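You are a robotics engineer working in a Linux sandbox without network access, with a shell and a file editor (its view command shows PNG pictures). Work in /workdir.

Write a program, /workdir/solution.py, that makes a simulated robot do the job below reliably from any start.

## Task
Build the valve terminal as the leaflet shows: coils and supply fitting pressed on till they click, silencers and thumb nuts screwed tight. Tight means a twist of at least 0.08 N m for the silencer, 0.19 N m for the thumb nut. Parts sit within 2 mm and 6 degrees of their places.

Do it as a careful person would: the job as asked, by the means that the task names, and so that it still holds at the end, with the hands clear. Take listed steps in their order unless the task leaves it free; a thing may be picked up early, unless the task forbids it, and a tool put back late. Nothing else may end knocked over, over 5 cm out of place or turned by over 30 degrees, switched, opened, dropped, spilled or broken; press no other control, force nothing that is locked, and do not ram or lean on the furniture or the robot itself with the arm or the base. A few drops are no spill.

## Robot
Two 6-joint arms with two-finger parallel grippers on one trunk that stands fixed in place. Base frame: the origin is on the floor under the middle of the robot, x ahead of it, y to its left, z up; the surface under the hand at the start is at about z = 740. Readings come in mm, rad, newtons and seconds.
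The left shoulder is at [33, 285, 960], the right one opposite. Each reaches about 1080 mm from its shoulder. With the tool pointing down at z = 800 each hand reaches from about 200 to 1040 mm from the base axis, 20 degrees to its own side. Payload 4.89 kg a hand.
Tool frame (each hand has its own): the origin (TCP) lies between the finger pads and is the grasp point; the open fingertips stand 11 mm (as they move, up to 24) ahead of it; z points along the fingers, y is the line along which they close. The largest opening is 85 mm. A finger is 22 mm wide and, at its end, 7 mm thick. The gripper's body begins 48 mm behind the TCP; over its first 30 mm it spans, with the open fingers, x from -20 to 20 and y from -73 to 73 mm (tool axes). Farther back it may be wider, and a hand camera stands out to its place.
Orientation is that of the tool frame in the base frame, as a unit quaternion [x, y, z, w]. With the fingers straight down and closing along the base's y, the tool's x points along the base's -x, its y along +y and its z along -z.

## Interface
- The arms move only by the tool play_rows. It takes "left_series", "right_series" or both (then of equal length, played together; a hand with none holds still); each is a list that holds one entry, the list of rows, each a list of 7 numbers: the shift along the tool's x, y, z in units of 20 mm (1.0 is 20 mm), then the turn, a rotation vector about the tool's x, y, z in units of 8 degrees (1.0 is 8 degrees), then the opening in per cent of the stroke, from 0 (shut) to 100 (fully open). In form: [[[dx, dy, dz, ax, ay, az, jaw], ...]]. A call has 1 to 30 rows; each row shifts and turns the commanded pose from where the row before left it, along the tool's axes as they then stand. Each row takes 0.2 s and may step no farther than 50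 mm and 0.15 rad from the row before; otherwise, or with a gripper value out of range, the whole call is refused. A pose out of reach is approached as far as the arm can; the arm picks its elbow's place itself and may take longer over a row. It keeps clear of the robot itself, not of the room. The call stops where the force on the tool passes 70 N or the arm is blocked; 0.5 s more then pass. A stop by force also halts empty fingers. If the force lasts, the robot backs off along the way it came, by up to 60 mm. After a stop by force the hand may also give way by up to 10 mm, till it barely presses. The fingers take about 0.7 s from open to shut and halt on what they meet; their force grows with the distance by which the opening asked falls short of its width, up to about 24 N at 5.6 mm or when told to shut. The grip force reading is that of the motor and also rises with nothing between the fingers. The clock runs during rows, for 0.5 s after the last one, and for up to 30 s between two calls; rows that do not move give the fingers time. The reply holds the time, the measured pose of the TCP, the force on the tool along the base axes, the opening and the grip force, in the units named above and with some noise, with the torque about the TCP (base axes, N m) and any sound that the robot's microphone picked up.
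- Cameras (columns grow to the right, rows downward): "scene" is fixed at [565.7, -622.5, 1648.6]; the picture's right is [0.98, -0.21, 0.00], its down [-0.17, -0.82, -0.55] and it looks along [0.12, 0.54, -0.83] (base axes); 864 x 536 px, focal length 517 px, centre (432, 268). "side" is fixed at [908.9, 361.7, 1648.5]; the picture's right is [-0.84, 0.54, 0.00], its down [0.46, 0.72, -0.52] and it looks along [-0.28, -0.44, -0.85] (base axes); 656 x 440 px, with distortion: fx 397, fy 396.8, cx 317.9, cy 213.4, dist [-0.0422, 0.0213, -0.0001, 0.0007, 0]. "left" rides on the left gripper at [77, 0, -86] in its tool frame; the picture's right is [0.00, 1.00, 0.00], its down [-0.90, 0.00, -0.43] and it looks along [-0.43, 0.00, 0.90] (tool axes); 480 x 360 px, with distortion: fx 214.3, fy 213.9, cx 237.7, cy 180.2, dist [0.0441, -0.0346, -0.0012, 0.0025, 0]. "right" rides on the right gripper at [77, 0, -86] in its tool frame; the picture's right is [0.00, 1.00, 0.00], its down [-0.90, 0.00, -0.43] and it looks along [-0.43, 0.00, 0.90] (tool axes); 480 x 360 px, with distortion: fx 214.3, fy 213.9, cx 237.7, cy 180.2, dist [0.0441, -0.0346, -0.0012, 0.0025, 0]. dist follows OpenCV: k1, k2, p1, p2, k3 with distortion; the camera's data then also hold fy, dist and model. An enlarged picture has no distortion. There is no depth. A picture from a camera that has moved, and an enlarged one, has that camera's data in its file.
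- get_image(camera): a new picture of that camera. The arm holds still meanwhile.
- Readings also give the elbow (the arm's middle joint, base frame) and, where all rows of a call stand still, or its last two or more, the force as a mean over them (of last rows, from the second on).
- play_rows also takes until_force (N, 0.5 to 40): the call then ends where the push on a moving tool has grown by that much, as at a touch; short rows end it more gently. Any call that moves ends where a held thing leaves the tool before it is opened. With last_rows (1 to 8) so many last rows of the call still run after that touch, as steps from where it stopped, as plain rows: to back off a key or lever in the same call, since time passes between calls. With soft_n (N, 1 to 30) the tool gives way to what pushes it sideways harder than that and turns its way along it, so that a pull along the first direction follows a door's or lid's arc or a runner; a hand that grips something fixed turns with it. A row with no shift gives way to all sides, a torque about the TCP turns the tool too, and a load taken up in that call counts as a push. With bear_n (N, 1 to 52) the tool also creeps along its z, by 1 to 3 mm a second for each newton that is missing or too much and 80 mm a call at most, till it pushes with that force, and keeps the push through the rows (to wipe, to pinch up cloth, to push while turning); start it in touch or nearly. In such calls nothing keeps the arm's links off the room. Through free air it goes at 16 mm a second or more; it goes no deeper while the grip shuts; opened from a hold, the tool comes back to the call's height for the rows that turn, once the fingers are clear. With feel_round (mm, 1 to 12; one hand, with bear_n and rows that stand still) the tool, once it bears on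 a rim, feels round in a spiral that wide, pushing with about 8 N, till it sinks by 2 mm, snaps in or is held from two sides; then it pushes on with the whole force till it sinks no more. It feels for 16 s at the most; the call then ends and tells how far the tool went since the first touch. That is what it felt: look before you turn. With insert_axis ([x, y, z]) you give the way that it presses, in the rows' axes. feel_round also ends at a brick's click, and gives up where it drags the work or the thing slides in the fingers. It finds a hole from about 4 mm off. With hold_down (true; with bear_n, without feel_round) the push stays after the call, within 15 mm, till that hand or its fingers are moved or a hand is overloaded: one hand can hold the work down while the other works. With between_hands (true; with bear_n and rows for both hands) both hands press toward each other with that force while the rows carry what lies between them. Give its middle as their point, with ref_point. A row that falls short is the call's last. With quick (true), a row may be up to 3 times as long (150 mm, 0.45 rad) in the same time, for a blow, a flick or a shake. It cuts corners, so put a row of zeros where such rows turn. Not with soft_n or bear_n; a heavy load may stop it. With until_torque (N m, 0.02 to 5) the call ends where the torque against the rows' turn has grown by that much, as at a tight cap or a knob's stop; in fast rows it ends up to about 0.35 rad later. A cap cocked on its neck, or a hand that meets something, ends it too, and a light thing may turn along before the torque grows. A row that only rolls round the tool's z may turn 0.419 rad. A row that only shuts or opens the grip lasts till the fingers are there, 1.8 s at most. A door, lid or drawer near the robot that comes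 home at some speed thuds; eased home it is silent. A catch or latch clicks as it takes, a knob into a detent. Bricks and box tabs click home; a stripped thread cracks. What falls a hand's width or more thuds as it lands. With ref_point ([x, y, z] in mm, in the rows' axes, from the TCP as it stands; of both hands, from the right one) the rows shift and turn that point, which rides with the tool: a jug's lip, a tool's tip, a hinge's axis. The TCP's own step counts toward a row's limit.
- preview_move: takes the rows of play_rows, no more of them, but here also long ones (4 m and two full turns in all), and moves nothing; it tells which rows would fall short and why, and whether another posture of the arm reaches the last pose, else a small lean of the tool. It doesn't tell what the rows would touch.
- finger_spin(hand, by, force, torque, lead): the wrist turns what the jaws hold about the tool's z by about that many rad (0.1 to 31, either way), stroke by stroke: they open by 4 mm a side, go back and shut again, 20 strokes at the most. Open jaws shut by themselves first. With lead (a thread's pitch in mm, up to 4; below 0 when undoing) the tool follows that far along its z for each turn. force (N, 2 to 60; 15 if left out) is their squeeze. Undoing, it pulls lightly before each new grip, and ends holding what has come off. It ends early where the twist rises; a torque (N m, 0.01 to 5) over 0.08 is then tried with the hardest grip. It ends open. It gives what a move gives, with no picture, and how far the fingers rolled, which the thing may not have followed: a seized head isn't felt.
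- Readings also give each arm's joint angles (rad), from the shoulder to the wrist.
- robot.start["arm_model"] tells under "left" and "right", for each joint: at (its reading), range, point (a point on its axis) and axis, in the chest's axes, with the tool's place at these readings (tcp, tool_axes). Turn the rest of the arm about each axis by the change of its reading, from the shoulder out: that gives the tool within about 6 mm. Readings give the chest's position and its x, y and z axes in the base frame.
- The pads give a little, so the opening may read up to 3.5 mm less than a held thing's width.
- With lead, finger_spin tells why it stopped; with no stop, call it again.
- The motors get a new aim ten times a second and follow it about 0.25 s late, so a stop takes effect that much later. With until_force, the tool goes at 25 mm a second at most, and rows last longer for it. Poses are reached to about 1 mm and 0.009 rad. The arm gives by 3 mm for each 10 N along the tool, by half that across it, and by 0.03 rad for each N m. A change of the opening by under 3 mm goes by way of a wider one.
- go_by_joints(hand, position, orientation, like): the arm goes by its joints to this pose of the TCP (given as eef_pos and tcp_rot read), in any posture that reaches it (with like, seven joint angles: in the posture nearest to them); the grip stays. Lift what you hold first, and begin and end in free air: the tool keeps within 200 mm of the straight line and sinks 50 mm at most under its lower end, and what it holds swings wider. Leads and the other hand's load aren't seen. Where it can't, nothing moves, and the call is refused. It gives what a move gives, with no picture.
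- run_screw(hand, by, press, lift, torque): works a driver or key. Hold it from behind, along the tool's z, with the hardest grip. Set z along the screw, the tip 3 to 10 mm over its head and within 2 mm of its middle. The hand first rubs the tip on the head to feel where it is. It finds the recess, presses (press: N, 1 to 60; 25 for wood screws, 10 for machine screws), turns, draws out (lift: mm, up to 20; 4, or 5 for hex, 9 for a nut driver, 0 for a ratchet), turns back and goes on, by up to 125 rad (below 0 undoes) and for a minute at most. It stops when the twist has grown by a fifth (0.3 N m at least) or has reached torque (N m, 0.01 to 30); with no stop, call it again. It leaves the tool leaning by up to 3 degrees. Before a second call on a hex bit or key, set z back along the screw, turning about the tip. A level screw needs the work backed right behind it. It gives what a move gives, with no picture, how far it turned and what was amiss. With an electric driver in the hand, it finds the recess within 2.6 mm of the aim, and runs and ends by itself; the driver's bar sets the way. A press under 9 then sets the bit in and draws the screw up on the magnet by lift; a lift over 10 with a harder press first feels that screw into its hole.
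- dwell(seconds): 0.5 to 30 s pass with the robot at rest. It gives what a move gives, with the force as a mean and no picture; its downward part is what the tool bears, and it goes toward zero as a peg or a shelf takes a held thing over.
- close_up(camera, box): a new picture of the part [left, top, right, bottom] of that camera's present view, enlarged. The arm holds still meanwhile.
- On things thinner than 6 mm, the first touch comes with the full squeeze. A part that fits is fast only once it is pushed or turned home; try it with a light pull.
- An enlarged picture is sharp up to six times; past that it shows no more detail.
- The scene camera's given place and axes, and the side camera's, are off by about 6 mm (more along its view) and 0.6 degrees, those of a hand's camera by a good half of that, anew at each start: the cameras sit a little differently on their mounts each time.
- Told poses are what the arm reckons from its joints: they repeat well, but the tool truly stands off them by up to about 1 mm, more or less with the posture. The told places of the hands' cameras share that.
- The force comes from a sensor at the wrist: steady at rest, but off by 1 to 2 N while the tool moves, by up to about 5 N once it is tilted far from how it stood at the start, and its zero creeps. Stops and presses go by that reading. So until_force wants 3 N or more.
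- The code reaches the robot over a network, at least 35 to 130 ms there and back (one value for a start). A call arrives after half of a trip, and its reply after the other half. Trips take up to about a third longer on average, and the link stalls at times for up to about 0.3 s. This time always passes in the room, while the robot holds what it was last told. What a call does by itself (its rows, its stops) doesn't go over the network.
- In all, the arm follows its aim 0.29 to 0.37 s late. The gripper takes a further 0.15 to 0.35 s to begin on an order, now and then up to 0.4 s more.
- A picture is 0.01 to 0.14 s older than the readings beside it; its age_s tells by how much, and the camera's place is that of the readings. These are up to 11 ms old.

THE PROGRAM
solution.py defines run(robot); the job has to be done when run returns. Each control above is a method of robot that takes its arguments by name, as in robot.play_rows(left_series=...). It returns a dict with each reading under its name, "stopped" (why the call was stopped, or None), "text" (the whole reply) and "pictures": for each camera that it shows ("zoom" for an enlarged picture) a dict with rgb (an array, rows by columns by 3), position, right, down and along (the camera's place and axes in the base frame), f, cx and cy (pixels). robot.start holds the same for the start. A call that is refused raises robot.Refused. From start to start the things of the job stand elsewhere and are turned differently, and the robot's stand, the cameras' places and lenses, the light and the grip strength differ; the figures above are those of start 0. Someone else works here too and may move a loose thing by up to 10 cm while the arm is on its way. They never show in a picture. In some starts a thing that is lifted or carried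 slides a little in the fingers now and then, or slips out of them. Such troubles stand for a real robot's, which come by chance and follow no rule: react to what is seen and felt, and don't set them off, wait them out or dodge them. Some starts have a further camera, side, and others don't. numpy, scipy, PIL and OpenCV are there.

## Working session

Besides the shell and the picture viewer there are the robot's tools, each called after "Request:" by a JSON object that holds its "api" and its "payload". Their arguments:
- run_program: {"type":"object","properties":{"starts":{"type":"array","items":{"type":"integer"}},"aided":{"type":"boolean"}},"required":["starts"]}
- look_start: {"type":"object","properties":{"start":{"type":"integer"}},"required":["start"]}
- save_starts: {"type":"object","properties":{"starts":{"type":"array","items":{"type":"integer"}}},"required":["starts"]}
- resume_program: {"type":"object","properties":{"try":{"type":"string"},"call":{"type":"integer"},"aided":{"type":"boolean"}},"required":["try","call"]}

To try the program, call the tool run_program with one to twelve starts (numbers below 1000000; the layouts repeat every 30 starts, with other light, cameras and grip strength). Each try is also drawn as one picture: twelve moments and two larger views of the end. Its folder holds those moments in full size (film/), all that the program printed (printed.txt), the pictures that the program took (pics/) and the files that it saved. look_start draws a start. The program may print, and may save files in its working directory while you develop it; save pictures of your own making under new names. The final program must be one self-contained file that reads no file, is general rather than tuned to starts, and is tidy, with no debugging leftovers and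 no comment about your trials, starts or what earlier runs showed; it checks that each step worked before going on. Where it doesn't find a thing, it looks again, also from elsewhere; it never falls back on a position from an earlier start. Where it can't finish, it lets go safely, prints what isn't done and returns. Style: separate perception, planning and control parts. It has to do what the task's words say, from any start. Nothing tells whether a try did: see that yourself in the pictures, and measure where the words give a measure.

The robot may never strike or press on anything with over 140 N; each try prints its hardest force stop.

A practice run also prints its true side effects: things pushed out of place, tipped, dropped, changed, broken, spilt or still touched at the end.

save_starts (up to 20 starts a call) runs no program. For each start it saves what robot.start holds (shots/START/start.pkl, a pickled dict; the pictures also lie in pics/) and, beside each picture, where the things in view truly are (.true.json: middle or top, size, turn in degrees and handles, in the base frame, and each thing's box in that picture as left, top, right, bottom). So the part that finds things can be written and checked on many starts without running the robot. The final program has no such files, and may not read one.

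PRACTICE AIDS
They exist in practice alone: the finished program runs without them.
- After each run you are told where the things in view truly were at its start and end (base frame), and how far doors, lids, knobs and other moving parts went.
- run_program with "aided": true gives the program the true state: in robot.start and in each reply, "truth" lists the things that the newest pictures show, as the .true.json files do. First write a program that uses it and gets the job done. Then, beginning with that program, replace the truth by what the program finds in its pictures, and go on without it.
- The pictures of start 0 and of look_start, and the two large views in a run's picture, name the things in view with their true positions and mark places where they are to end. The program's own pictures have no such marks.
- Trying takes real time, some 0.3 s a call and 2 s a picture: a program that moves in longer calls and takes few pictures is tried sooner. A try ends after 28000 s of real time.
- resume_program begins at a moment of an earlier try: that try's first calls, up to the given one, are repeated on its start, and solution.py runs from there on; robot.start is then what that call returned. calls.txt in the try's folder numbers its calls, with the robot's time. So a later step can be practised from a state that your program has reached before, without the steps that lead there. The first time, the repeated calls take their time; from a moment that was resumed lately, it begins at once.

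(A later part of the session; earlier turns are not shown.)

```bash
cd /workdir; cat dev/src/3a_fit.py dev/src/3b_calib.py dev/src/3c_find.py
```

```text
# ======================================================================
# PERCEPTION
# ======================================================================

Matches = namedtuple("Matches", "points normals pixels strength weight scale")

CAMERA_MOUNT = make_pose((77, 0, -86), (turn("y", -25.46) @ turn("z", 90))[:3, :3])

# How far a fit may move a pose: along x, y, z in mm and about them in rad.
FLAT = (30, 30, 0.05, 0.0005, 0.0005, 1)
FREE = (30, 30, 8, 0.3, 0.3, 1)


def ramp(values, zero, one):
    return np.clip((values - zero) / (one - zero), 0, 1)


def likeness(colours):
    """How well each colour, given relative to the bench's grey, suits each paint (first axis)."""
    r, g, b = np.moveaxis(colours, -1, 0)
    light = (r + g + b) / 3
    scale = light + 0.15
    green = ramp((g - np.maximum(r, b)) / scale, 0.04, 0.13)
    blue = ramp((b - r) / scale, 0.22, 0.42) * ramp((b - g) / scale, 0.03, 0.12)
    red = ramp((r - g) / scale, 0.2, 0.4) * ramp((g - b) / (np.abs(r - b) + 0.02), 0.42, 0.25)
    gold = ramp((g - b) / scale, 0.2, 0.36) * ramp((r - g) / scale, 0.0, 0.08)
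    warm = (r - b) / scale
    cream = ramp(warm, 0.02, 0.06) * ramp(warm, 0.42, 0.3) * ramp((g - b) / scale, 0.015, 0.045) * ramp(light, 0.15, 0.3)
    plain = ramp((np.maximum(np.maximum(r, g), b) - np.minimum(np.minimum(r, g), b)) / scale, 0.45, 0.25)
    metal, white = plain * ramp(light, 0.2, 0.45), plain * ramp(light, 0.45, 0.7)
    black, dim = plain * ramp(light, 0.68, 0.48), ramp(light, 1.5, 0.6)
    return np.stack([metal, white, black, dim, green, blue, red, gold, cream, plain * ramp(light, 0.1, 0.25), np.ones_like(r)])


def agreement(like, behind, ahead):
    """How well an edge's sides suit their paints; like(paints, side) is the likeness on side -1 or 1."""
    result = 1.0
    for own, other, side in ((behind, ahead, -1), (ahead, behind, 1)):
        marked = ((own == BACKGROUND) & ~np.isin(other, (METAL, WHITE, DIM, SHADED)))[:, None]
        value = like(np.where(marked[:, 0], other, own), side)
        result = result * np.where(marked, 1 - 0.7 * value, 0.1 + 0.9 * value)
    return result


def first_hits(eye, rays, things, shrink=0.0):
    """For each ray from the eye: the distance to the first of the things, and its paint there."""
    depth, paint = np.full(len(rays), np.inf), np.full(len(rays), BACKGROUND)
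    for body, pose in things:
        toward = apply(pose, body.middle) - eye
        near = toward @ toward - (rays @ toward) ** 2 < body.radius ** 2
        if near.any():
            hit, hit_paint, _ = body.cast(apply(inverse(pose), eye), rays[near] @ pose[:3, :3], shrink)
            paint[near] = np.where(hit < depth[near], hit_paint, paint[near])
            depth[near] = np.minimum(hit, depth[near])
    return depth, paint


class View:
    """A picture without distortion from a hand's camera."""

    def __init__(self, picture, opening, camera):
        self.rgb, self.f = picture["rgb"], picture["f"]
        self.centre = np.array([picture["cx"], picture["cy"]]) - 0.5
        self.size = np.array(self.rgb.shape[1::-1])
        left, _, right = np.linalg.svd(np.array([picture["right"], picture["down"], picture["along"]]).T)
        self.tool = make_pose(picture["position"], left @ right) @ inverse(CAMERA_MOUNT)
        self.opening, self.camera = opening, camera

    @property
    def pose(self):
        return self.tool @ self.camera.mount

    @property
    def eye(self):
        return self.pose[:3, 3]

    @cached_property
    def grey(self):
        """The colour that the bench has in this picture."""
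        light = (self.rgb[::4, ::4] / self.camera.tint).min(2)
        lit = light[(light > 0.6 * self.camera.level) & (light < 1.3 * self.camera.level)]
        level = np.median(lit) if lit.size > 0.05 * light.size else self.camera.level
        return np.float32(self.camera.tint * level)

    @property
    def colours(self):
        return view_colours(self)

    def from_the_hand(self):
        """The same picture, with the tool's frame in place of the base frame."""
        view = copy.copy(self)
        view.tool = np.eye(4)
        return view

    def project(self, points):
        local = apply(inverse(self.pose), points)
        return local[..., :2] / np.maximum(local[..., 2:], 1) * self.f + self.centre

    def at_height(self, pixels, z):
        """The points at height z that the pixels show."""
        flat = (np.atleast_2d(pixels) - self.centre) / self.f
        rays = np.c_[flat, np.ones(len(flat))] @ self.pose[:3, :3].T
        return self.eye + rays * ((z - self.eye[2]) / np.minimum(rays[:, 2:], -0.05))

    def shows(self, points, others=(), border=3):
        """Which points lie in the picture, hidden neither by the fingers nor by the other things."""
        pixels = self.project(points)
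        seen = ((pixels > border) & (pixels < self.size - 1 - border)).all(1)
        rays, things = points[seen] - self.eye, [Placed(fingers(round(self.opening, 1)), self.tool), *others]
        seen[seen] = first_hits(self.eye, unit(rays), things, -0.5)[0] > norm(rays) - 2.5
        return seen


@lru_cache(maxsize=48)
def view_colours(view):
    return cv2.GaussianBlur(np.float32(view.rgb) / view.grey, (0, 0), 0.7)


def edge_strength(contrast):
    return contrast ** 2 / (contrast ** 2 + 0.045 ** 2)


def match_edges(view, outline, pose, reach):
    """Looks up to reach mm to both sides of each outline point for the edge that belongs to it."""
    points = apply(pose, outline.points)
    pixels = view.project(points)
    along = np.cross(outline.sideways @ pose[:3, :3].T, unit(points - view.eye))
    tangents = unit(view.project(points + 0.1 * along) - pixels)
    normals = tangents[:, ::-1] * (-1, 1)
    scale = view.f / norm(points.mean(0) - view.eye)
    span = max(2.5, reach * scale)
    offsets = np.arange(-int(span) - 3, int(span) + 4)
    across = pixels[:, None] + normals[:, None] * offsets[:, None]
    profile = np.mean([cv2.remap(view.colours, np.float32(across + t * tangents[:, None]), None, cv2.INTER_LINEAR,
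                                 borderMode=cv2.BORDER_REPLICATE)
                       for t in np.array([-1, 0, 1]) * min(2.0, 0.5 * scale)], axis=0)
    contrast = norm(profile[:, 2:] - profile[:, :-2]) / np.sqrt(3)
    before, here, after = contrast[:, :-2], contrast[:, 1:-1], contrast[:, 2:]
    likes, rows = likeness(profile), np.arange(len(points))
    suits = agreement(lambda paints, side: likes[paints, rows, 2 + 2 * side:len(offsets) - 2 + 2 * side],
                      outline.behind, outline.ahead)
    strength = edge_strength(here) * suits * ((here >= before) & (here > after))
    best = np.argmax(strength * here ** 0.3 * np.exp(-(offsets[2:-2] / span) ** 2), axis=1)
    a, b, c = before[rows, best], here[rows, best], after[rows, best]
    found = offsets[2:-2][best] + np.clip((a - c) / np.minimum(2 * (a - 2 * b + c), -1e-6), -0.5, 0.5)
    faint = (outline.behind == outline.ahead) | (np.minimum(outline.behind, outline.ahead) == SHADED)
    weight = np.where(faint, 0.1, 1)
    return Matches(outline.points, normals, pixels + normals * found[:, None], strength[rows, best], weight, scale)


def visible_outline(view, body, pose, others=()):
    outline = body.outline(apply(inverse(pose), view.eye))
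    seen = view.shows(apply(pose, outline.points), others)
    return Outline(*(a[seen] for a in outline))


def misfit(view, matches, pose):
    """The distances in pixels between the outline's points and their edges."""
    return np.sum((view.project(apply(pose, matches.points)) - matches.pixels) * matches.normals, axis=1)


def on_edge(view, matches, pose):
    """From 0 to 1 for each of the outline's points: whether it lies on a clear edge."""
    return matches.strength * ramp(np.abs(misfit(view, matches, pose)) / (0.8 + 0.25 * matches.scale), 2, 1)


def fit(body, pose, views, slack=FLAT, reaches=(4, 2, 1, 0.6), others=()):
    """Moves the body onto its edges in the views. Returns its pose and the share of its outline that is found."""
    start, stiffness, score = pose, np.diag(1 / np.square(slack)), 0.0
    for reach in reaches:
        outlines = [(view, visible_outline(view, body, pose, others)) for view in views]
        found = [(view, match_edges(view, o, pose, reach)) for view, o in outlines if len(o.points) >= 10]
        if not found:
            return start, 0.0
        for narrowing in (0.6, 0.4, 0.25, 0.25):
            matrix, vector = stiffness.copy(), stiffness @ step_between(pose, start)
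            for view, matches in found:
                camera, points = view.pose, apply(pose, matches.points)
                local = apply(inverse(camera), points)
                slope = np.c_[matches.normals, -np.sum(matches.normals * local[:, :2], 1) / local[:, 2]]
                slope = (slope * view.f / local[:, 2:]) @ camera[:3, :3].T
                jacobian = np.c_[slope, np.cross(points - pose[:3, 3], slope)]
                errors = misfit(view, matches, pose)
                weights = matches.strength / (1 + (errors / max(0.8, narrowing * reach * matches.scale)) ** 2) ** 2
                weights *= min(1, 60 / len(errors)) / (0.3 + 0.04 * matches.scale) ** 2
                matrix += jacobian.T @ (jacobian * weights[:, None])
                vector -= jacobian.T @ (errors * weights)
            pose = moved(pose, np.linalg.solve(matrix, vector))
        hits = [on_edge(view, matches, pose) for view, matches in found]
        score = float(np.average(np.concatenate(hits), weights=np.concatenate([m.weight for _, m in found])))
    return pose, score


@dataclass
class Camera:
    """What is learnt about a hand's camera: its true mount, its colour cast and the bench's brightness in it."""
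    mount: np.ndarray = field(default_factory=CAMERA_MOUNT.copy)
    tint: np.ndarray = field(default_factory=lambda: np.ones(3))
    level: float = 140.0

    def balance(self, view, points):
        """Takes the commonest colour at these points as the bench's grey."""
        u, v = np.int32(view.project(points[view.shows(points)])).T
        colours = np.float32(cv2.blur(view.rgb, (3, 3))[v, u]) + 0.01
        light = colours.mean(1)
        self.level = float(np.percentile(light, 60))
        usual = np.abs(light - self.level) < 0.15 * self.level
        self.tint = np.median(colours[usual] / light[usual, None], axis=0)


def calibrate(camera, views, manifold, pad_view, others=()):
    """Finds the camera's mount from views of the manifold and of the pads. Returns the manifold's pose and a score."""
    poses = [fit(MANIFOLD, manifold, [view], (20, 20, 10, 0.01, 0.01, 0.05), (12, 8, 4, 2, 1), others)[0]
             for view in views]
    pad_body, scales = pads(pad_view.opening), np.tile([1, 1, 1, 0.002, 0.002, 0.002], 2)
    for pad_reach in (None, 3, 1.2, 0.8):
        found = [(view, match_edges(view, visible_outline(view, MANIFOLD, pose, others), pose, 0.8), None)
                 for view, pose in zip(views, poses)]
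        if pad_reach:
            outline = pad_body.outline(camera.mount[:3, 3])
            tips = outline.points[:, 2] > tip_reach(pad_view.opening) - 8
            matches = match_edges(pad_view, Outline(*(a[tips] for a in outline)), pad_view.tool, pad_reach)
            found.append((pad_view, matches._replace(strength=2 * matches.strength), pad_view.tool))
        mount = camera.mount

        def errors(x):
            camera.mount, pose = moved(mount, (x * scales)[:6]), moved(manifold, (x * scales)[6:])
            edges = [m.strength * misfit(view, m, pose if fixed is None else fixed) for view, m, fixed in found]
            return np.concatenate([*edges, 0.05 * x, [0.5 * (pose[2, 3] - MANIFOLD_HEIGHT - BENCH_Z)]])

        x = least_squares(errors, np.zeros(12), loss="soft_l1", f_scale=0.6, max_nfev=25).x
        camera.mount, manifold = moved(mount, (x * scales)[:6]), moved(manifold, (x * scales)[6:])
        poses = [manifold] * len(views)
    score = fit(MANIFOLD, manifold, views, reaches=(1,), others=others)[1]
    return shift(*manifold[:3, 3]) @ turn("z", heading(manifold[:3, 0])), score


def blobs(view, paint, z, areas):
    """The middles, at height z, of the patches of that paint whose area in mm2 lies in the given range."""
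    mask = np.uint8(likeness(cv2.blur(view.colours, (3, 3)))[paint] > 0.5)
    _, _, stats, middles = cv2.connectedComponentsWithStats(mask)
    points = view.at_height(middles, z)
    across, down = view.at_height(middles + (1, 0), z) - points, view.at_height(middles + (0, 1), z) - points
    area = stats[:, cv2.CC_STAT_AREA] * norm(np.cross(across, down))
    wanted = (area > areas[0]) & (area < areas[1]) & (np.arange(len(area)) > 0)
    return points[wanted][view.shows(points[wanted])]


def find_manifold(view):
    """Its pose from the two black end blocks, or None."""
    height, best = BENCH_Z + MANIFOLD_HEIGHT, (None, 0.4)
    for a, b in itertools.permutations(blobs(view, BLACK, height, (2500, 16000)), 2):
        if abs(norm(a - b) - 239) < 35:
            guess = shift(*(a + b) / 2) @ turn("z", heading(a - b) - 90) @ shift(-6)
            found = fit(MANIFOLD, guess, [view], (30, 30, 8, 0.01, 0.01, 1), (20, 12, 8, 4, 3, 2))
            best = max(best, found, key=lambda result: result[1])
    return best[0]


# Shares of an outline that have to be found.
SURE, LIKELY, POSSIBLE = 0.6, 0.45, 0.3

Spot = namedtuple("Spot", "size view pixel point")


@dataclass(eq=False)
class Part:
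    """known: the pose holds; otherwise it is only where the part last was. fast: it is clicked or screwed in."""
    kind: Kind
    pose: np.ndarray
    score: float = 0.0
    known: bool = True
    fast: bool = False

    @property
    def sure(self):
        return self.score > self.kind.sure

    @property
    def merit(self):
        """The score, less a little for poses that show no more than the part's plain sides."""
        return self.score + 0.04 * self.pose[2, 2]

    def update(self, seen):
        self.pose, self.score, self.known = seen.pose, seen.score, True

    @property
    def placed(self):
        return Placed(self.kind.body, self.pose)

    @property
    def middle(self):
        return apply(self.pose, self.kind.body.middle)

    def hides(self, points, eye):
        rays = unit(points - eye) @ self.pose[:3, :3]
        return np.isfinite(self.kind.body.cast(apply(inverse(self.pose), eye), rays, -4)[0]).all()


def disc(radius):
    size = 2 * max(1, round(radius)) + 1
    return cv2.getStructuringElement(cv2.MORPH_ELLIPSE, (size, size))


def gradients(colours):
    """The contrast at each pixel and the direction, from 0 to pi, across its edge."""
    dx, dy = (cv2.Sobel(colours, -1, *order, scale=0.25) for order in ((1, 0), (0, 1)))
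    xx, yy, xy = (np.mean(a * b, axis=2) for a, b in ((dx, dx), (dy, dy), (dx, dy)))
    return np.sqrt(xx + yy), np.arctan2(2 * xy, xx - yy) / 2 % np.pi


@lru_cache(maxsize=4)
def template(body, eye):
    """Some points of the outline between unlike paints."""
    outline = body.outline(np.array(eye))
< truncated lines 316-374 >
...@ turn("z", yaw) @ LEAFLET_LEAN, shifts)
             for x, y, yaw in grid(range(-50, 51, 25), range(-120, 121, 60), range(-15, 16, 3))]
    pose, score = max((fit(LEAFLET, pose, [view], reaches=(8, 5, 3))
                       for _, pose in sorted(tries, key=lambda t: -t[0])[:3]), key=lambda result: result[1])
    return pose if score > LIKELY else None


def read_valve_order(views, leaflet):
    """The valves' paints from station 1 on, from a view of each of the two panels; None if they aren't clear."""
    likes = 0
    for view, places in zip(views, LEAFLET_VALVES):
        points = np.c_[places, np.zeros(4)][:, None] + grid(range(-3, 4), range(-2, 3), [0])
        colours = cv2.remap(view.colours, np.float32(view.project(apply(leaflet, points))), None, cv2.INTER_LINEAR)
        likes = likes + likeness(colours).mean(2)
    ranked = sorted((likes[order, range(4)].sum(), order) for order in set(itertools.permutations((BLUE, BLUE, RED, GOLD))))
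    return ranked[-1][1] if ranked[-1][0] > ranked[-2][0] + 0.4 else None


def best_views(views, spot, count=3):
    """The nearest views of the spot, from the camera that saw it."""
    showing = [view for view in views if view.camera is spot.view.camera and view.shows(spot.point[None], border=-10)[0]]
    return sorted(showing, key=lambda view: norm(spot.point - view.eye))[:count]


def in_sight(part, views, others):
    """The shares of the part that the views show, added up."""
    return sum(view.shows(apply(part.pose, part.kind.body.skin[::5]), others).mean() for view in views)


def settled(part, eye):
    """The pose, on the same line of sight, in which the part lies flat on the bench; None if it is far from that."""
    body, middle = part.kind.body, part.middle
    pose = variants(part.kind, part.pose)[0]
    axis = np.abs(pose[2, :3]).argmax()
    up = pose[:3, axis] * np.sign(pose[2, axis])
    pose = swing(up, UP, middle) @ pose
    gap = apply(pose, body.skin)[:, 2].min() - BENCH_Z
    if angle_between(up, UP) > 25 or abs(gap) > 8:
        return None
    return shift(*(middle - eye) * gap / (eye - middle)[2]) @ pose


def floats(body, pose, things):
    """From 0 for a body that touches the bench or one of the things to 1 for one that plainly hangs in the air."""
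    skin, middle = apply(pose, body.skin), apply(pose, body.middle)
    gap = skin[:, 2].min() - BENCH_Z
    for other, at in things:
        if gap > 3 and norm(apply(at, other.middle) - middle) < other.radius + body.radius:
            gap = min(gap, other.distance(apply(inverse(at), skin)).min())
    return ramp(gap, 3, 7)


def ends_found(body, pose, views, others):
    """The share that is found of those edges that run across the body's y axis."""
    hits = [np.zeros(1)]
    for view in views:
        outline = visible_outline(view, body, pose, others)
        across = np.abs(outline.sideways[:, 1]) > 0.5
        if across.sum() > 2:
            hits.append(on_edge(view, match_edges(view, Outline(*(a[across] for a in outline)), pose, 1), pose))
    return np.concatenate(hits).mean()


def refine(kind, pose, views, others, reaches=(4, 2, 1, 0.6)):
    """The part as it fits best near that pose: flat on the bench, as level as it is, or else tipped.
    Any two long lines suit the bar's sides, so its ends have to show as well."""
    def fitted(start, slack, steps):
        there, score = fit(kind.body, start, views, slack, steps, others)
        if kind is CLAMP_BAR:
            score = (score + ends_found(BAR, there, views, others)) / 2
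        return Part(kind, there, score * (1 - 0.2 * floats(kind.body, there, others)))

    level = fitted(pose, FLAT, reaches)
    if level.score < 0.15:
        return level
    small, one_eyed = kind.body.radius < 28, all(norm(view.eye - views[0].eye) < 20 for view in views)
    tipped = fitted(level.pose, FREE, reaches)
    sunk = apply(tipped.pose, kind.body.skin)[:, 2].min() < BENCH_Z - 3
    choices = [(0.0, level), (-1.0 if sunk else -0.08 if small and one_eyed else 0.02, tipped)]
    plainer = [(0.08 if small else 0.0, settled(tipped, views[0].eye))]
    across = tipped.pose[:3, 0]
    if kind is CLAMP_BAR and abs(across[2]) < 0.35 and not sunk:
        plainer.append((0.1, swing(across, across * (1, 1, 0), tipped.middle) @ tipped.pose))
    choices += [(favour, fitted(plain, FLAT, reaches[-3:])) for favour, plain in plainer if plain is not None]
    _, part = max(choices, key=lambda choice: choice[0] + choice[1].score)
    part.score *= min(1.0, in_sight(part, views, others) / 0.6)
    return part


def matching_poses(patch, body, frame, rest):
    """(score, pose), best first, for the body lying in that way on the frame's xy plane and covering its origin."""
    centred = rest.turn @ shift(*-body.middle)
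    x, y, _ = np.abs(apply(centred, body.corners)).max(0) + 6
    shifts = grid(np.arange(-x, x, 2.5), np.arange(-y, y, 2.5), [0])
    spins = [frame @ turn("z", yaw) for yaw in spaced(0, rest.period, np.degrees(5 / body.radius))]
    return sorted((patch.best_shift(body, spun @ centred, shifts @ spun[:3, :3].T) for spun in spins),
                  key=lambda match: -match[0])


def paint_amounts(spot):
    return (Patch(spot.view, spot.point, 18).likes > 0.5).sum((1, 2))


def recognise(spot, views, kinds, others):
    """The part at rest on the bench that best explains the spot, or None."""
    amounts, views, best = paint_amounts(spot), best_views(views, spot), None
    for kind in sorted(kinds, key=lambda k: (k.paint == METAL, -amounts[k.paint], k.body.radius)):
        if amounts[kind.paint] < 25:
            continue
        body = kind.body
        patch = Patch(spot.view, spot.point, 2 * body.radius + 15)
        for rest in kind.rests:
            point = spot.view.at_height(spot.pixel, apply(resting(body, rest), body.middle)[2])[0]
            for score, pose in matching_poses(patch, body, shift(*point), rest)[:2]:
                if score > max(0.35, best.score - 0.15 if best else 0):
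                    part = refine(kind, pose, views, others)
                    best = part if not best or part.merit > best.merit + 0.01 else best
            if best and best.score > best.kind.sure + 0.18:
                break
        if best and best.sure:
            break
    return best


def aspects(kind):
    """Ways of lying that together show the part from every side that can face up."""
    for pitch in range(0, round(max(tilt(rest.turn) for rest in kind.rests)) + 19, 18):
        for spin in spaced(0, kind.rests[0].period, 20 / max(np.sin(np.radians(pitch)), 0.01)) if pitch <= 180 else ():
            rest = Rest(turn("y", pitch) @ turn("z", spin - 10))
            if np.ptp(apply(rest.turn, kind.body.corners)[:, 2]) < 150:
                yield rest


def recognise_tumbled(spot, views, kind, others):
    """The part, turned in any way and at any height, that best explains the spot in two views, or None."""
    body, toward = kind.body, unit(spot.view.eye - spot.point)
    second = [view for view in best_views(views, spot) if view is not spot.view]
    if not second:
        return None
    patch, check = (Patch(view, spot.point, 2 * body.radius + 30) for view in (spot.view, second[0]))
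    frame, depths = shift(*spot.point) @ swing(UP, toward), np.outer(np.arange(-30, 60, 3), toward)
    matches = sorted((match for rest in aspects(kind) for match in matching_poses(patch, body, frame, rest)[:3]),
                     key=lambda match: -match[0])[:60]
    checked = sorted(((score, *check.best_shift(body, pose, depths)) for score, pose in matches),
                     key=lambda match: -match[0] - match[1])[:8]
    parts = [refine(kind, fit(body, pose, views, FREE, (5, 3), others)[0], views, others) for _, _, pose in checked]
    return max((part for part in parts if not clashes(part, others, spot.view.eye)),
               key=lambda part: part.merit, default=None)


def silhouette(view, things):
    mask = np.zeros(view.size[::-1], np.uint8)
    for body, pose in things:
        for low, high in zip(body.low - 1.5, body.high + 1.5):
            points = apply(pose, grid(*(np.linspace(a, b, 2 + int((b - a) / 40)) for a, b in zip(low, high))))
            points = points[apply(inverse(view.pose), points)[:, 2] > 20]
            if len(points) > 2:
                cv2.fillConvexPoly(mask, cv2.convexHull(np.int32(np.round(view.project(points)))), 1)
    return cv2.dilate(mask, disc(2)) > 0


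def pixels_per_mm(view):
    return view.f / norm(view.at_height(view.size / 2, BENCH_Z)[0] - view.eye)


def spots_in(view, mask, smallest, things=()):
    """The middles of the mask's patches, each with a point a little above the bench or the things."""
    scale, spots = pixels_per_mm(view), []
    depth = cv2.distanceTransform(np.pad(mask, 1), cv2.DIST_L2, 3)[1:-1, 1:-1].copy() / np.float32(scale)
    while depth.max() > smallest:
        _, size, _, pixel = cv2.minMaxLoc(depth)
        cv2.circle(depth, pixel, round(24 * scale), 0, -1)
        ray = unit(view.at_height(pixel, BENCH_Z) - view.eye)
        point = view.at_height(pixel, 10 + max(BENCH_Z, view.eye[2] + ray[0, 2] * first_hits(view.eye, ray, things)[0][0]))
        if view.shows(point)[0]:
            spots.append(Spot(size, view, np.array(pixel, float), point[0]))
    return spots


def bench_spots(view, things):
    """Spots amid edges that belong to none of the things."""
    scale = pixels_per_mm(view)
    contrast, _ = gradients(cv2.GaussianBlur(view.colours, (0, 0), 0.5 * scale))
    edges = (contrast * max(1, scale / 1.5) > 0.05) & ~silhouette(view, things)
    return spots_in(view, cv2.morphologyEx(np.uint8(edges), cv2.MORPH_CLOSE, disc(9 * scale)), 3)


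def miscoloured_spots(view, things):
    """Spots where the things don't show the paint that they have there."""
    rows, columns = np.mgrid[:view.size[1]:2, :view.size[0]:2]
    rays = unit(view.at_height(np.c_[columns.ravel(), rows.ravel()], BENCH_Z) - view.eye)
    paint = np.reshape([first_hits(view.eye, some, things)[1] for some in np.split(rays, len(rows))], rows.shape)
    odd = (likeness(view.colours)[paint % VAGUE, rows, columns] < 0.3) & (paint != VAGUE)
    odd = cv2.morphologyEx(np.uint8(odd), cv2.MORPH_OPEN, np.ones((2, 2)))
    odd = cv2.resize(cv2.morphologyEx(odd, cv2.MORPH_CLOSE, disc(2)), tuple(view.size), interpolation=cv2.INTER_NEAREST)
    return spots_in(view, odd, 2.2, things)


def worthwhile(spots, bench):
    """Those of the spots that lie in the work area, the largest first."""
    return sorted((spot for spot in spots if WORK_AREA.distance(apply(inverse(bench), [spot.point]))[0] < 0),
                  key=lambda spot: -spot.size)


def clashes(part, things, eye):
    """Whether the sighting lies inside the bench or the things, or is one of them seen at a wrong distance."""
    body, sight = part.kind.body, unit(part.middle - eye)
    skin = apply(part.pose, 0.6 * body.skin + 0.4 * body.middle)
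    offsets = [apply(thing.pose, body.middle) - part.middle for thing in things if thing.body is body]
    return (skin[:, 2].min() < BENCH_Z - 3 or any(norm(np.cross(offset, sight)) < 8 for offset in offsets) or
            any(np.mean(thing.body.distance(apply(inverse(thing.pose), skin)) < 0) > 0.3 for thing in things))


def find_parts(views, wanted, known, bench):
    """Looks on the bench for the wanted kinds (one entry for each part) where the known things don't explain the
    views. Returns the best sightings, no more of a kind than are wanted."""
    kinds, counts, sightings, found = {kind.name: kind for kind in wanted}, Counter(k.name for k in wanted), [], []
    for spot in worthwhile([spot for view in views for spot in bench_spots(view, known)], bench):
        eye, sure = spot.view.eye, [part for part in found if part.sure]
        margin = 0.08 if spot.size > 6 else 0.0
        open_names = counts - Counter(part.kind.name for part in found if part.score > part.kind.sure + margin)
        covering = [part for part, _ in sightings if part.hides(spot.point[None], eye)]
        if not open_names or len(covering) > 2 or any(part in sure for part in covering):
            continue
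        seen = recognise(spot, views, [kinds[name] for name in open_names], known + [part.placed for part in sure])
        if seen and seen.score > LIKELY:
            sightings, found = sorted([*sightings, (seen, eye)], key=lambda s: s[0].kind.sure - s[0].score), []
            for part, eye in sightings:
                if (sum(other.kind is part.kind for other in found) < counts[part.kind.name] and
                        not clashes(part, known + [other.placed for other in found], eye)):
                    found.append(part)
    return found


def find_stray(views, kind, guesses, known, bench):
    """The likeliest sighting of a part: at one of the guessed poses, at rest on the bench, or lying on or against
    the known things."""
    def sightings():
        yield from (refine(kind, pose, views, known, (6, 4, 2, 1, 0.6)) for pose in guesses)
        yield from find_parts(views, [kind], known, bench)
        plain = [thing for thing in known if thing.body is not LEAFLET]
        spots = [spot for view in views for spot in bench_spots(view, known) + miscoloured_spots(view, plain)]
        spots = [spot for spot in worthwhile(spots, bench) if paint_amounts(spot)[kind.paint] >= 15]
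        yield from (recognise_tumbled(spot, views, kind, known) for spot in spots[:5])

    best = Part(kind, guesses[0])
    for seen in sightings() if views else ():
        if seen and seen.score > best.score and not clashes(seen, known, views[0].eye):
            best = seen
        if best.score > kind.sure + 0.05:
            break
    return best


def measure_hold(body, hold, view):
    """The pose of a held part in the tool's frame, and whether that can be relied on. Its depth is left as it was
    unless it has plainly slid. Of a faint part the picture tells only how far it has moved across the sight."""
    views, reaches = [view.from_the_hand()], (3, 1.5, 0.8, 0.5)
    steady, steady_score = fit(body, hold, views, (3, 1, 0.1, 0.02, 0.02, 0.03), reaches)
    if norm(steady[:3, 3] - hold[:3, 3]) < 1.2 and steady_score > SURE:
        return steady, True
    guesses = [shift(x, 0, z) @ turn("y", pitch) @ hold for x, z in ((0, 0), (5, 0), (-5, 0), (0, 5))
               for pitch in (0, -12, 12)]
    slid, slid_score = max((fit(body, guess, views, (8, 1, 4, 0.03, 0.3, 0.05), (5, *reaches)) for guess in guesses),
                           key=lambda result: result[1])
    pose, score = (slid, slid_score) if slid_score > steady_score + 0.04 else (steady, steady_score)
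    if score > SURE + 0.05:
        return pose, True
    before, after = apply(hold, body.middle), apply(pose, body.middle)
    if score > POSSIBLE and norm(np.cross(after - before, unit(before - views[0].eye))) > 1.6:
        return pose, False
    return fit(body, hold, views, (1, 0.5, 0.01, 0.001, 0.001, 0.03), reaches)[0], True
```

```bash
cd /workdir; sed -n 55,120p dev/src/3c_find.py; cat dev/src/4a_reach.py dev/src/4b_plan.py
```

```text
    """Some points of the outline between unlike paints."""
    outline = body.outline(np.array(eye))
    chosen = np.flatnonzero(outline.behind != outline.ahead)
    return Outline(*(a[chosen[::1 + len(chosen) // 120]] for a in outline))


class Patch:
    """The piece of a view round a point, at grain mm a pixel, made ready for trying many poses."""

    DIRECTIONS = 16

    def __init__(self, view, point, radius, grain=1.0):
        self.view, self.maps = view, {}
        self.zoom, self.side = apply(inverse(view.pose), point)[2] / view.f / grain, int(2 * radius / grain)
        self.origin = self.side / 2 - self.zoom * view.project(point)
        matrix, size = np.c_[self.zoom * np.eye(2), self.origin], (self.side, self.side)
        colours = cv2.GaussianBlur(view.colours, (0, 0), 0.3 / self.zoom)
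        colours = cv2.warpAffine(colours, matrix, size, borderMode=cv2.BORDER_REPLICATE)
        self.unseen = cv2.warpAffine(np.ones(view.size[::-1], np.uint8), matrix, size) == 0
        contrast, self.direction = gradients(colours)
        self.strength, self.likes = edge_strength(contrast), likeness(colours)

    def suitability(self, behind, ahead, direction):
        """How well each pixel, or one close to it, suits an edge of that direction between these paints."""
        if (behind, ahead, direction) not in self.maps:
            angle = 2 * np.pi * direction / self.DIRECTIONS
            step = np.round(1.8 * np.array([np.sin(angle), np.cos(angle)])).astype(int)
            suits = agreement(lambda paints, side: np.roll(self.likes[paints[0]], -side * step, (0, 1)).reshape(1, -1),
                              np.array([behind]), np.array([ahead])).reshape(self.strength.shape)
            value = np.float32(self.strength * suits * ramp(np.abs(np.cos(self.direction - float(angle))), 0.85, 0.96))
            spread = np.maximum(cv2.dilate(value, np.ones((3, 3))), 0.8 * cv2.dilate(value, disc(2)))
            spread[self.unseen] = 0.3
            self.maps[behind, ahead, direction] = spread
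        return self.maps[behind, ahead, direction]

    def best_shift(self, body, pose, shifts):
        """The score and the pose for the one of the shifts that suits the picture best."""
        view = self.view
        outline = template(body, tuple(np.round(apply(inverse(pose), view.eye))))
        points = apply(pose, outline.points)
        pixels = view.project(points)
        across = view.project(points + 0.1 * outline.sideways @ pose[:3, :3].T) - pixels
        direction = np.round(np.arctan2(across[:, 1], across[:, 0]) * self.DIRECTIONS / (2 * np.pi)) % self.DIRECTIONS
        places = np.round(pixels * self.zoom + self.origin).astype(int) @ (1, self.side)
        slides = (view.project(points.mean(0) + shifts) - view.project(points.mean(0))) * self.zoom
        slides = np.round(slides).astype(int) @ (1, self.side)
        sorts = np.c_[outline.behind, outline.ahead, direction].astype(int).tolist()
        scores = sum(self.suitability(*sort).take(place + slides, mode="clip") for sort, place in zip(sorts, places))
        return scores.max() / len(places), shift(*shifts[scores.argmax()]) @ pose


def bench_under(manifold):
    return shift(*manifold[:2, 3], BENCH_Z) @ turn("z", heading(manifold[:3, 0]))


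def find_leaflet(view, bench):
    """The pose of the leaflet behind the manifold, or None."""
    middle = bench @ shift(215, 0, 1)
    patch = Patch(view, apply(middle @ LEAFLET_LEAN, LEAFLET.middle), 600, 2.0)
    shifts = grid(np.arange(-10, 11, 5), np.arange(-30, 31, 5), [0])
    tries = [patch.best_shift(LEAFLET, middle @ shift(x, y) @ turn("z", yaw) @ LEAFLET_LEAN, shifts)
             for x, y, yaw in grid(range(-50, 51, 25), range(-120, 121, 60), range(-15, 16, 3))]
    pose, score = max((fit(LEAFLET, pose, [view], reaches=(8, 5, 3))
                       for _, pose in sorted(tries, key=lambda t: -t[0])[:3]), key=lambda result: result[1])
    return pose if score > LIKELY else None

# ======================================================================
# PLANNING
# ======================================================================

Posture = namedtuple("Posture", "wrist forward sideways forearm_end stretch roll")


class Kinematics:
    """One arm with its elbow up: where its wrist is for a pose of the tool, and whether it reaches it."""

    def __init__(self, start, hand):
        model = start["arm_model"][hand]
        points, axes = np.array(model["point"]), np.array(model["axis"])
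        self.base = np.array(start["chest position"]) + points[0]
        self.hand_length = (np.array(model["tcp"]) - points[5]) @ model["tool_axes"][2]
        self.wrist_length = abs((points[6] - points[5]) @ axes[5])
        self.offset = (points[5] - points[0]) @ axes[1]
        self.length = sum(norm(np.cross(points[b] - points[a], axes[1])) for a, b in ((1, 3), (3, 4)))
        self.roll_limit = np.degrees(model["range"][6][1])

    def posture(self, tool):
        wrist = tool[:3, 3] - self.hand_length * tool[:3, 2]
        out = wrist - self.base
        bearing = np.arctan2(out[1], out[0]) - np.arcsin(self.offset / np.hypot(out[0], out[1]))
        c, s, (x, y, z) = np.cos(bearing), np.sin(bearing), tool[:3, 2]
        sideways, forward = np.array([-s, c, 0]), unit(np.array([-z * c, -z * s, x * c + y * s]))
        end = wrist - self.wrist_length * forward - self.offset * sideways
        roll = np.degrees(np.arctan2(forward @ tool[:3, 1], -forward @ tool[:3, 0]))
        return Posture(wrist, forward, sideways, end, norm(end - self.base), roll)

    def spare(self, tool):
        """How many mm of reach are left at that pose; below zero if it can't be reached."""
        posture = self.posture(tool)
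        if abs(posture.roll) > self.roll_limit - 8 or abs(posture.sideways @ tool[:3, 2]) > 0.88:
            return -1.0
        return self.length - 3 - posture.stretch

    def pulled_in(self, tool):
        """The pose, moved level toward the shoulder as far as reach demands."""
        posture = self.posture(tool)
        out = posture.forearm_end - self.base
        excess = norm(out[:2]) - np.sqrt((self.length - 2) ** 2 - out[2] ** 2)
        return shift(*(-max(0.0, excess) * unit(out[:2]))) @ tool

    def between(self, start, end, share):
        """A pose on the straight way, with the wrist rolling through the range that it has."""
        z = unit((1 - share) * start[:3, 2] + share * end[:3, 2])
        tool = make_pose((1 - share) * start[:3, 3] + share * end[:3, 3], np.c_[z, z, z])
        forward = self.posture(tool).forward
        tool[:3, :3] = np.c_[-forward, np.cross(forward, z), z]
        return tool @ turn("z", (1 - share) * self.posture(start).roll + share * self.posture(end).roll)

    def line(self, start, end, stride, degrees=7.0):
        """Poses from start to end, at most stride mm and so many degrees apart."""
        a, b = self.posture(start), self.posture(end)
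        lean = angle_between(start[:3, 2], end[:3, 2])
        twist = b.roll - a.roll - wrapped(heading(b.sideways) - heading(a.sideways))
        count = int(max(norm(end[:3, 3] - start[:3, 3]) / stride, np.hypot(lean, twist) / degrees)) + 1
        return [self.between(start, end, (i + 1) / count) for i in range(count - 1)] + [end]


class Relief:
    """How high things stand over each square mm round the manifold."""

    SIZE = np.array([850, 1400])

    def __init__(self, bench, things, ground=None):
        self.corner = bench[:2, 3] - (350, 700)
        self.maps = {0: np.full(self.SIZE, BENCH_Z, np.float32) if ground is None else ground.maps[0].copy()}
        for body, pose in things:
            for solid in body.solids:
                self.add(Body([solid]), pose)

    def add(self, body, pose):
        corners = apply(pose, body.corners)[:, :2] - self.corner
        low, high = (np.int32(np.clip(bound, 0, self.SIZE)) for bound in (corners.min(0), corners.max(0) + 1))
        points = grid(*(np.arange(a, b) + 0.5 + c for a, b, c in zip(low, high, self.corner)), [BENCH_Z])
        eye = apply(pose, body.middle) + 1e5 * UP
        rays = unit(points - eye)
        tops = eye[2] + rays[:, 2] * body.cast(apply(inverse(pose), eye), rays @ pose[:3, :3])[0]
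        window = self.maps[0][low[0]:high[0], low[1]:high[1]]
        window[:] = np.maximum(window, tops.reshape(window.shape))

    def headroom(self, points, margin):
        """How far the points stay above everything within margin mm of them."""
        if margin not in self.maps:
            self.maps[margin] = cv2.dilate(self.maps[0], disc(margin) if margin < 10 else np.ones((2 * margin + 1,) * 2))
        i, j = np.clip(points[:, :2] - self.corner, 0, self.SIZE - 1).astype(int).T
        return np.min(points[:, 2] - self.maps[margin][i, j])

    def clears(self, tool, opening, margin, above=-1.5):
        """Whether the fingers and the hand keep off everything."""
        return (self.headroom(apply(tool, finger_points(round(opening))), margin) > above and
                self.headroom(apply(tool, HAND.skin), max(margin, 10)) > max(above, 4))

    def free_spots(self, bench):
        """Places on this workstation's bare bench, each with how far it is to the next thing."""
        room = cv2.distanceTransform(np.uint8(self.maps[0] < BENCH_Z + 1), cv2.DIST_L2, 3)
        points = apply(bench, grid(np.arange(-185, 150, 12), np.arange(-330, 380, 12), [0]))
        return points, room[tuple(np.int32(points[:, :2] - self.corner).T)]


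class World:
    """What is known to be on the bench."""

    def __init__(self, manifold, leaflet):
        self.manifold, self.leaflet, self.bench, self.parts = manifold, leaflet, bench_under(manifold), []
        self.fixed = [Placed(MANIFOLD, manifold), *(Placed(body, self.bench) for body in (RACKS, MARKINGS, NEXT_STATION))]
        for pose in (leaflet, self.bench @ NEXT_LEAFLET):
            self.fixed += [Placed(LEAFLET, pose), Placed(LEAFLET_FOOT, pose @ inverse(LEAFLET_LEAN))]
        self.ground = Relief(self.bench, self.fixed)

    def take_in(self, seen):
        """Takes a sighting for the nearest part of its kind that isn't known."""
        missing = [part for part in self.parts if part.kind is seen.kind and not part.known]
        min(missing, key=lambda part: norm(part.middle - seen.middle)).update(seen)

    def placed_parts(self, *but):
        return [part.placed for part in self.parts if part.known and part not in but]

    def things(self, *but):
        return self.fixed + self.placed_parts(*but)

    def relief(self, *but):
        return Relief(self.bench, self.placed_parts(*but), self.ground)


@lru_cache(maxsize=None)
def finger_points(opening):
    points = fingers(opening).skin
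    return points[points[:, 2] > -47]


def reaches(kinematics, relief, tool, spare=0.0):
    """Whether the arm gets there with its wrist joints well clear of everything."""
    posture = kinematics.posture(tool)
    joints = np.array([posture.wrist, posture.wrist - kinematics.wrist_length * posture.forward, posture.forearm_end])
    own_side = tool[1, 3] * np.sign(kinematics.base[1]) > -250
    return own_side and kinematics.spare(tool) > spare and relief.headroom(joints, 50) > 65


def route(kinematics, relief, start, end, opening, load):
    """Poses that lead up from start and across, with room to spare, to over end. load: points that ride along."""
    points = np.concatenate([finger_points(round(opening))[::3], load])

    def roomy(tool):
        return (apply(tool, points)[:, 2].min() > BENCH_Z + 46 and relief.headroom(apply(tool, points), 16) > 10 and
                relief.headroom(apply(tool, HAND.skin), 16) > 10 and reaches(kinematics, relief, tool, -2))

    for height in min(start[2, 3], end[2, 3]) + np.arange(0, 400, 12):
        over_start, over_end = (raised(pose, max(0, height - pose[2, 3])) for pose in (start, end))
        if all(roomy(kinematics.pulled_in(pose)) for pose in [over_start, *kinematics.line(over_start, over_end, 20)]):
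            legs = [kinematics.line(start, over_start, 25), [over_start], kinematics.line(over_start, over_end, 40)]
            return [kinematics.pulled_in(pose) for leg in legs for pose in leg]
    return None


def viewpoint(kinematics, relief, target, distance, yaw, slant, aside=14):
    """A pose of the tool from which its camera sees the target past the fingers, as near as can be to that
    yaw and that slant from the vertical; aside is the angle between the tool and the line of sight."""
    choices = itertools.product(range(-120, 121, 15), range(0, 43, 6), (0, 8))
    for more_yaw, more_slant, less_aside in sorted(choices, key=lambda c: abs(c[0]) / 3 + c[1] + 0.7 * c[2]):
        tool = pointing_down(yaw + more_yaw, slant + more_slant - aside + less_aside)
        sight = (tool @ turn("y", less_aside - aside))[:3, 2]
        tool[:3, 3] = target - distance * sight - tool[:3, :3] @ CAMERA_MOUNT[:3, 3]
        if reaches(kinematics, relief, tool, 3) and relief.clears(tool, FULL_OPENING, 16, 30):
            return tool
    return None


# pose: the part's once the fingers are shut, with the turn about its axis that the grasp is for.
# exact: the pads come down flat on the part; otherwise they turn it as they shut.
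Grasp = namedtuple("Grasp", "pose tool width opening exact cost")
Transfer = namedtuple("Transfer", "arm grasp target final cost")


def tools_for(grip, pose, rough):
    """Poses of the tool for that grip, with their costs; rough ones are off its middle or shallow."""
    axis = pose[:3, :3] @ grip.axis
    along = unit(np.cross(axis, pose[:3, 2] if tilt(pose) < 30 else UP))
    frame = make_pose(apply(pose, grip.middle), np.c_[along, axis, np.cross(along, axis)])
    offsets, bites = ((0, -6, 6), {grip.bite, min(grip.bite, 2.2)}) if rough else ((0,), (grip.bite,))
    for side, pitch, offset, bite in itertools.product((0, 180), range(-60, 61, 10), offsets, bites):
        pad_depth = 5 + 6 * (abs(np.sin(np.radians(pitch))) + np.cos(np.radians(pitch)))
        tool = frame @ shift(offset, 0, pad_depth - bite) @ pointing_down(side, pitch)
        if tilt(tool) > 118:
            cost = 0.4 * (180 - tilt(tool)) + 3 * abs(offset) + 5 * (grip.bite - bite)
            yield tool @ shift(0, 0, 11 - tip_reach(grip.width)), cost


def ways_to_shut(grip, pose, rough):
    """The part's poses once the fingers are shut, each with the mm of extra opening that it takes:
    for fingers that lean with the part, and for level ones."""
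    axis = pose[:3, :3] @ grip.axis
    if abs(axis[2]) < 0.5 and (rough or grip.axis.max() == 1):
        yield pose, 0.0
    if rough and 0.15 < abs(axis[2]) < 0.8:
        yield swing(axis, axis * (1, 1, 0), apply(pose, grip.middle)) @ pose, 8 * abs(axis[2])


def grasps(kind, pose, relief, rough):
    """All grasps of a part at that pose for which the fingers have room."""
    for variant, (rank, grip) in itertools.product(variants(kind, pose), enumerate(kind.grips)):
        for held, extra in ways_to_shut(grip, variant, rough):
            exact = not extra and grip.axis.max() == 1
            for tool, cost in tools_for(grip, held, rough):
                for crowding, (gap, margin) in enumerate(((7, 5), (5, 3), (3.5, 2), (2.5, 1))):
                    opening = min(FULL_OPENING, grip.width + extra + 2 * gap)
                    if relief.clears(tool, opening, margin) and relief.clears(tool, grip.width, margin):
                        cost += 4 * rank + 3 * crowding ** 2 + 20 * (not exact)
                        yield Grasp(held, tool, grip.width, opening, exact, cost)
                        break


def carried(grasp, target):
    """The pose of the tool when the grasped part is at the target."""
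    return target @ inverse(grasp.pose) @ grasp.tool


def strain(kinematics, tool):
    """A cost for a stretched arm and a wrist that is rolled far."""
    return 6 * ramp(kinematics.spare(tool), 50, 0) + abs(kinematics.posture(tool).roll) / 60


def reachable_grasps(part, relief, arms, rough=False):
    """(cost, arm, grasp), best first; a grasp near to where the hand is now comes a little cheaper."""
    options = []
    for grasp, arm in itertools.product(grasps(part.kind, part.pose, relief, rough), arms):
        if reaches(arm.kinematics, relief, grasp.tool) and arm.kinematics.spare(raised(grasp.tool, 25)) > 0:
            way = norm(grasp.tool[:2, 3] - arm.aim[:2, 3]) / 150 + norm(grasp.tool[:3, 0] - arm.aim[:3, 0]) * 2
            options.append((grasp.cost + strain(arm.kinematics, grasp.tool) + way, arm, grasp))
    return sorted(options, key=lambda option: option[0])


def plan_direct(part, goal, relief, arms, most_lean):
    """The best transfer that takes the part straight to its goal, or None."""
    best = None
    for cost, arm, grasp in reachable_grasps(part, relief, arms):
        lean = angle_between(grasp.tool[:3, 2], -grasp.pose[:3, 2])
        if lean > most_lean or (best and cost > best.cost):
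            continue
        for target in variants(part.kind, goal):
            tool = carried(grasp, target)
            total = cost + strain(arm.kinematics, tool) + 0.3 * lean
            if best and total > best.cost or not reaches(arm.kinematics, relief, raised(tool, 45)):
                continue
            for crowding, margin in enumerate((5, 3, 1)):
                if all(relief.clears(tool, grasp.width + gap, margin) for gap in (0, 3)):
                    if not best or total + 2 * crowding < best.cost:
                        best = Transfer(arm, grasp, target, True, total + 2 * crowding)
                    break
    return best


def relay_spots(part, goal, relief, arms, bench):
    """Free spots that the arm nearer to the goal reaches with ease, best first, each with a cost."""
    builder = min((arm.kinematics for arm in arms), key=lambda kinematics: norm(kinematics.base - goal[:3, 3]))
    points, room = relief.free_spots(bench)
    spare = np.array([builder.spare(shift(*point) @ raised(pointing_down(), 80)) for point in points])
    usable = (room > 24) & (spare > 0) & (points[:, 1] * np.sign(builder.base[1]) > -220)
    points, room = points[usable], room[usable]
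    costs = 40 * ramp(room, 55, 24) + (norm(points - part.middle) + norm(points - goal[:3, 3])) / 60
    spots = []
    for index in np.argsort(costs):
        if all(norm(points[index] - spot) > 35 for spot, _ in spots):
            spots.append((points[index], costs[index]))
    return spots


def leads_to(grasp, target):
    """Whether the hand stays above the bench when it puts the part down like that."""
    tool = carried(grasp, target)
    return tilt(tool) > 118 and apply(tool, finger_points(round(grasp.width + 6)))[:, 2].min() > BENCH_Z - 1.5


def can_be_raised(part, relief, arms):
    """Whether a hand can turn the part into a rest that is nearer to upright."""
    targets = [resting(part.kind.body, rest) for rest in part.kind.rests if tilt(rest.turn) < tilt(part.pose) - 30]
    return any(leads_to(grasp, target) and reaches(arm.kinematics, relief, raised(grasp.tool, 25), 30)
               for _, arm, grasp in reachable_grasps(part, relief, arms) for target in targets)


def plan_relay(part, spots, relief, arms, is_handy):
    """A transfer to one of the spots: upright and handy if that can be done, else in a rest from which the next
    transfer can raise the part, else just as it hangs. None if there is none."""
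    kind, body = part.kind, part.kind.body
    options = reachable_grasps(part, relief, arms, rough=True)
    rests = sorted((rest for rest in kind.rests if not rest.height), key=lambda rest: tilt(rest.turn))
    as_it_hangs = [Rest(make_pose((0, 0, 0), grasp.pose[:3, :3])) for _, _, grasp in options[:1]]
    for number, rest in enumerate(rests + as_it_hangs):
        turns = [resting(body, rest, yaw) for yaw in range(0, 360, 30)]

        @lru_cache(maxsize=None)
        def suits(spot_number, turn_number):
            there = Part(kind, shift(*spots[spot_number][0][:2]) @ turns[turn_number])
            if relief.headroom(apply(there.pose, body.skin), 10) < -0.5:
                return False
            if number == 0:
                return bool(is_handy(there))
            return number == len(rests) or tilt(rest.turn) < 80 or can_be_raised(there, relief, arms)

        fitting = itertools.islice((option for option in options if leads_to(option[2], turns[0])), 40)
        for (cost, arm, grasp), (spot_number, (spot, _)) in sorted(
                itertools.product(fitting, enumerate(spots)), key=lambda option: option[0][0] + option[1][1][1]):
            targets = [shift(*spot[:2]) @ pose for pose in turns]
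            for turn_number in np.argsort([strain(arm.kinematics, carried(grasp, target)) for target in targets]):
                tool = carried(grasp, targets[turn_number])
                if (reaches(arm.kinematics, relief, tool, 20) and relief.clears(tool, grasp.width + 6, 5) and
                        suits(spot_number, turn_number)):
                    return Transfer(arm, grasp, targets[turn_number], False, cost)
    return None


def plan_set_down(part, hold, arm, spots, relief):
    """Where to put a part that is held but can't be built in: upright if that can be done, else as it hangs."""
    axes = make_pose((0, 0, 0), part.pose[:3, :3])
    for way_up, (spot, _), yaw in itertools.product((swing(axes[:3, 2], UP) @ axes, axes), spots,
                                                    (0, 30, -30, 60, -60, 90, -90)):
        target = resting(part.kind.body, Rest(way_up), yaw, spot)
        tool = target @ inverse(hold)
        if (reaches(arm.kinematics, relief, tool, 20) and relief.clears(raised(tool, 2), arm.opening + 8, 5) and
                relief.headroom(apply(target, part.kind.body.skin), 10) > -0.5):
            return target
    return None
```

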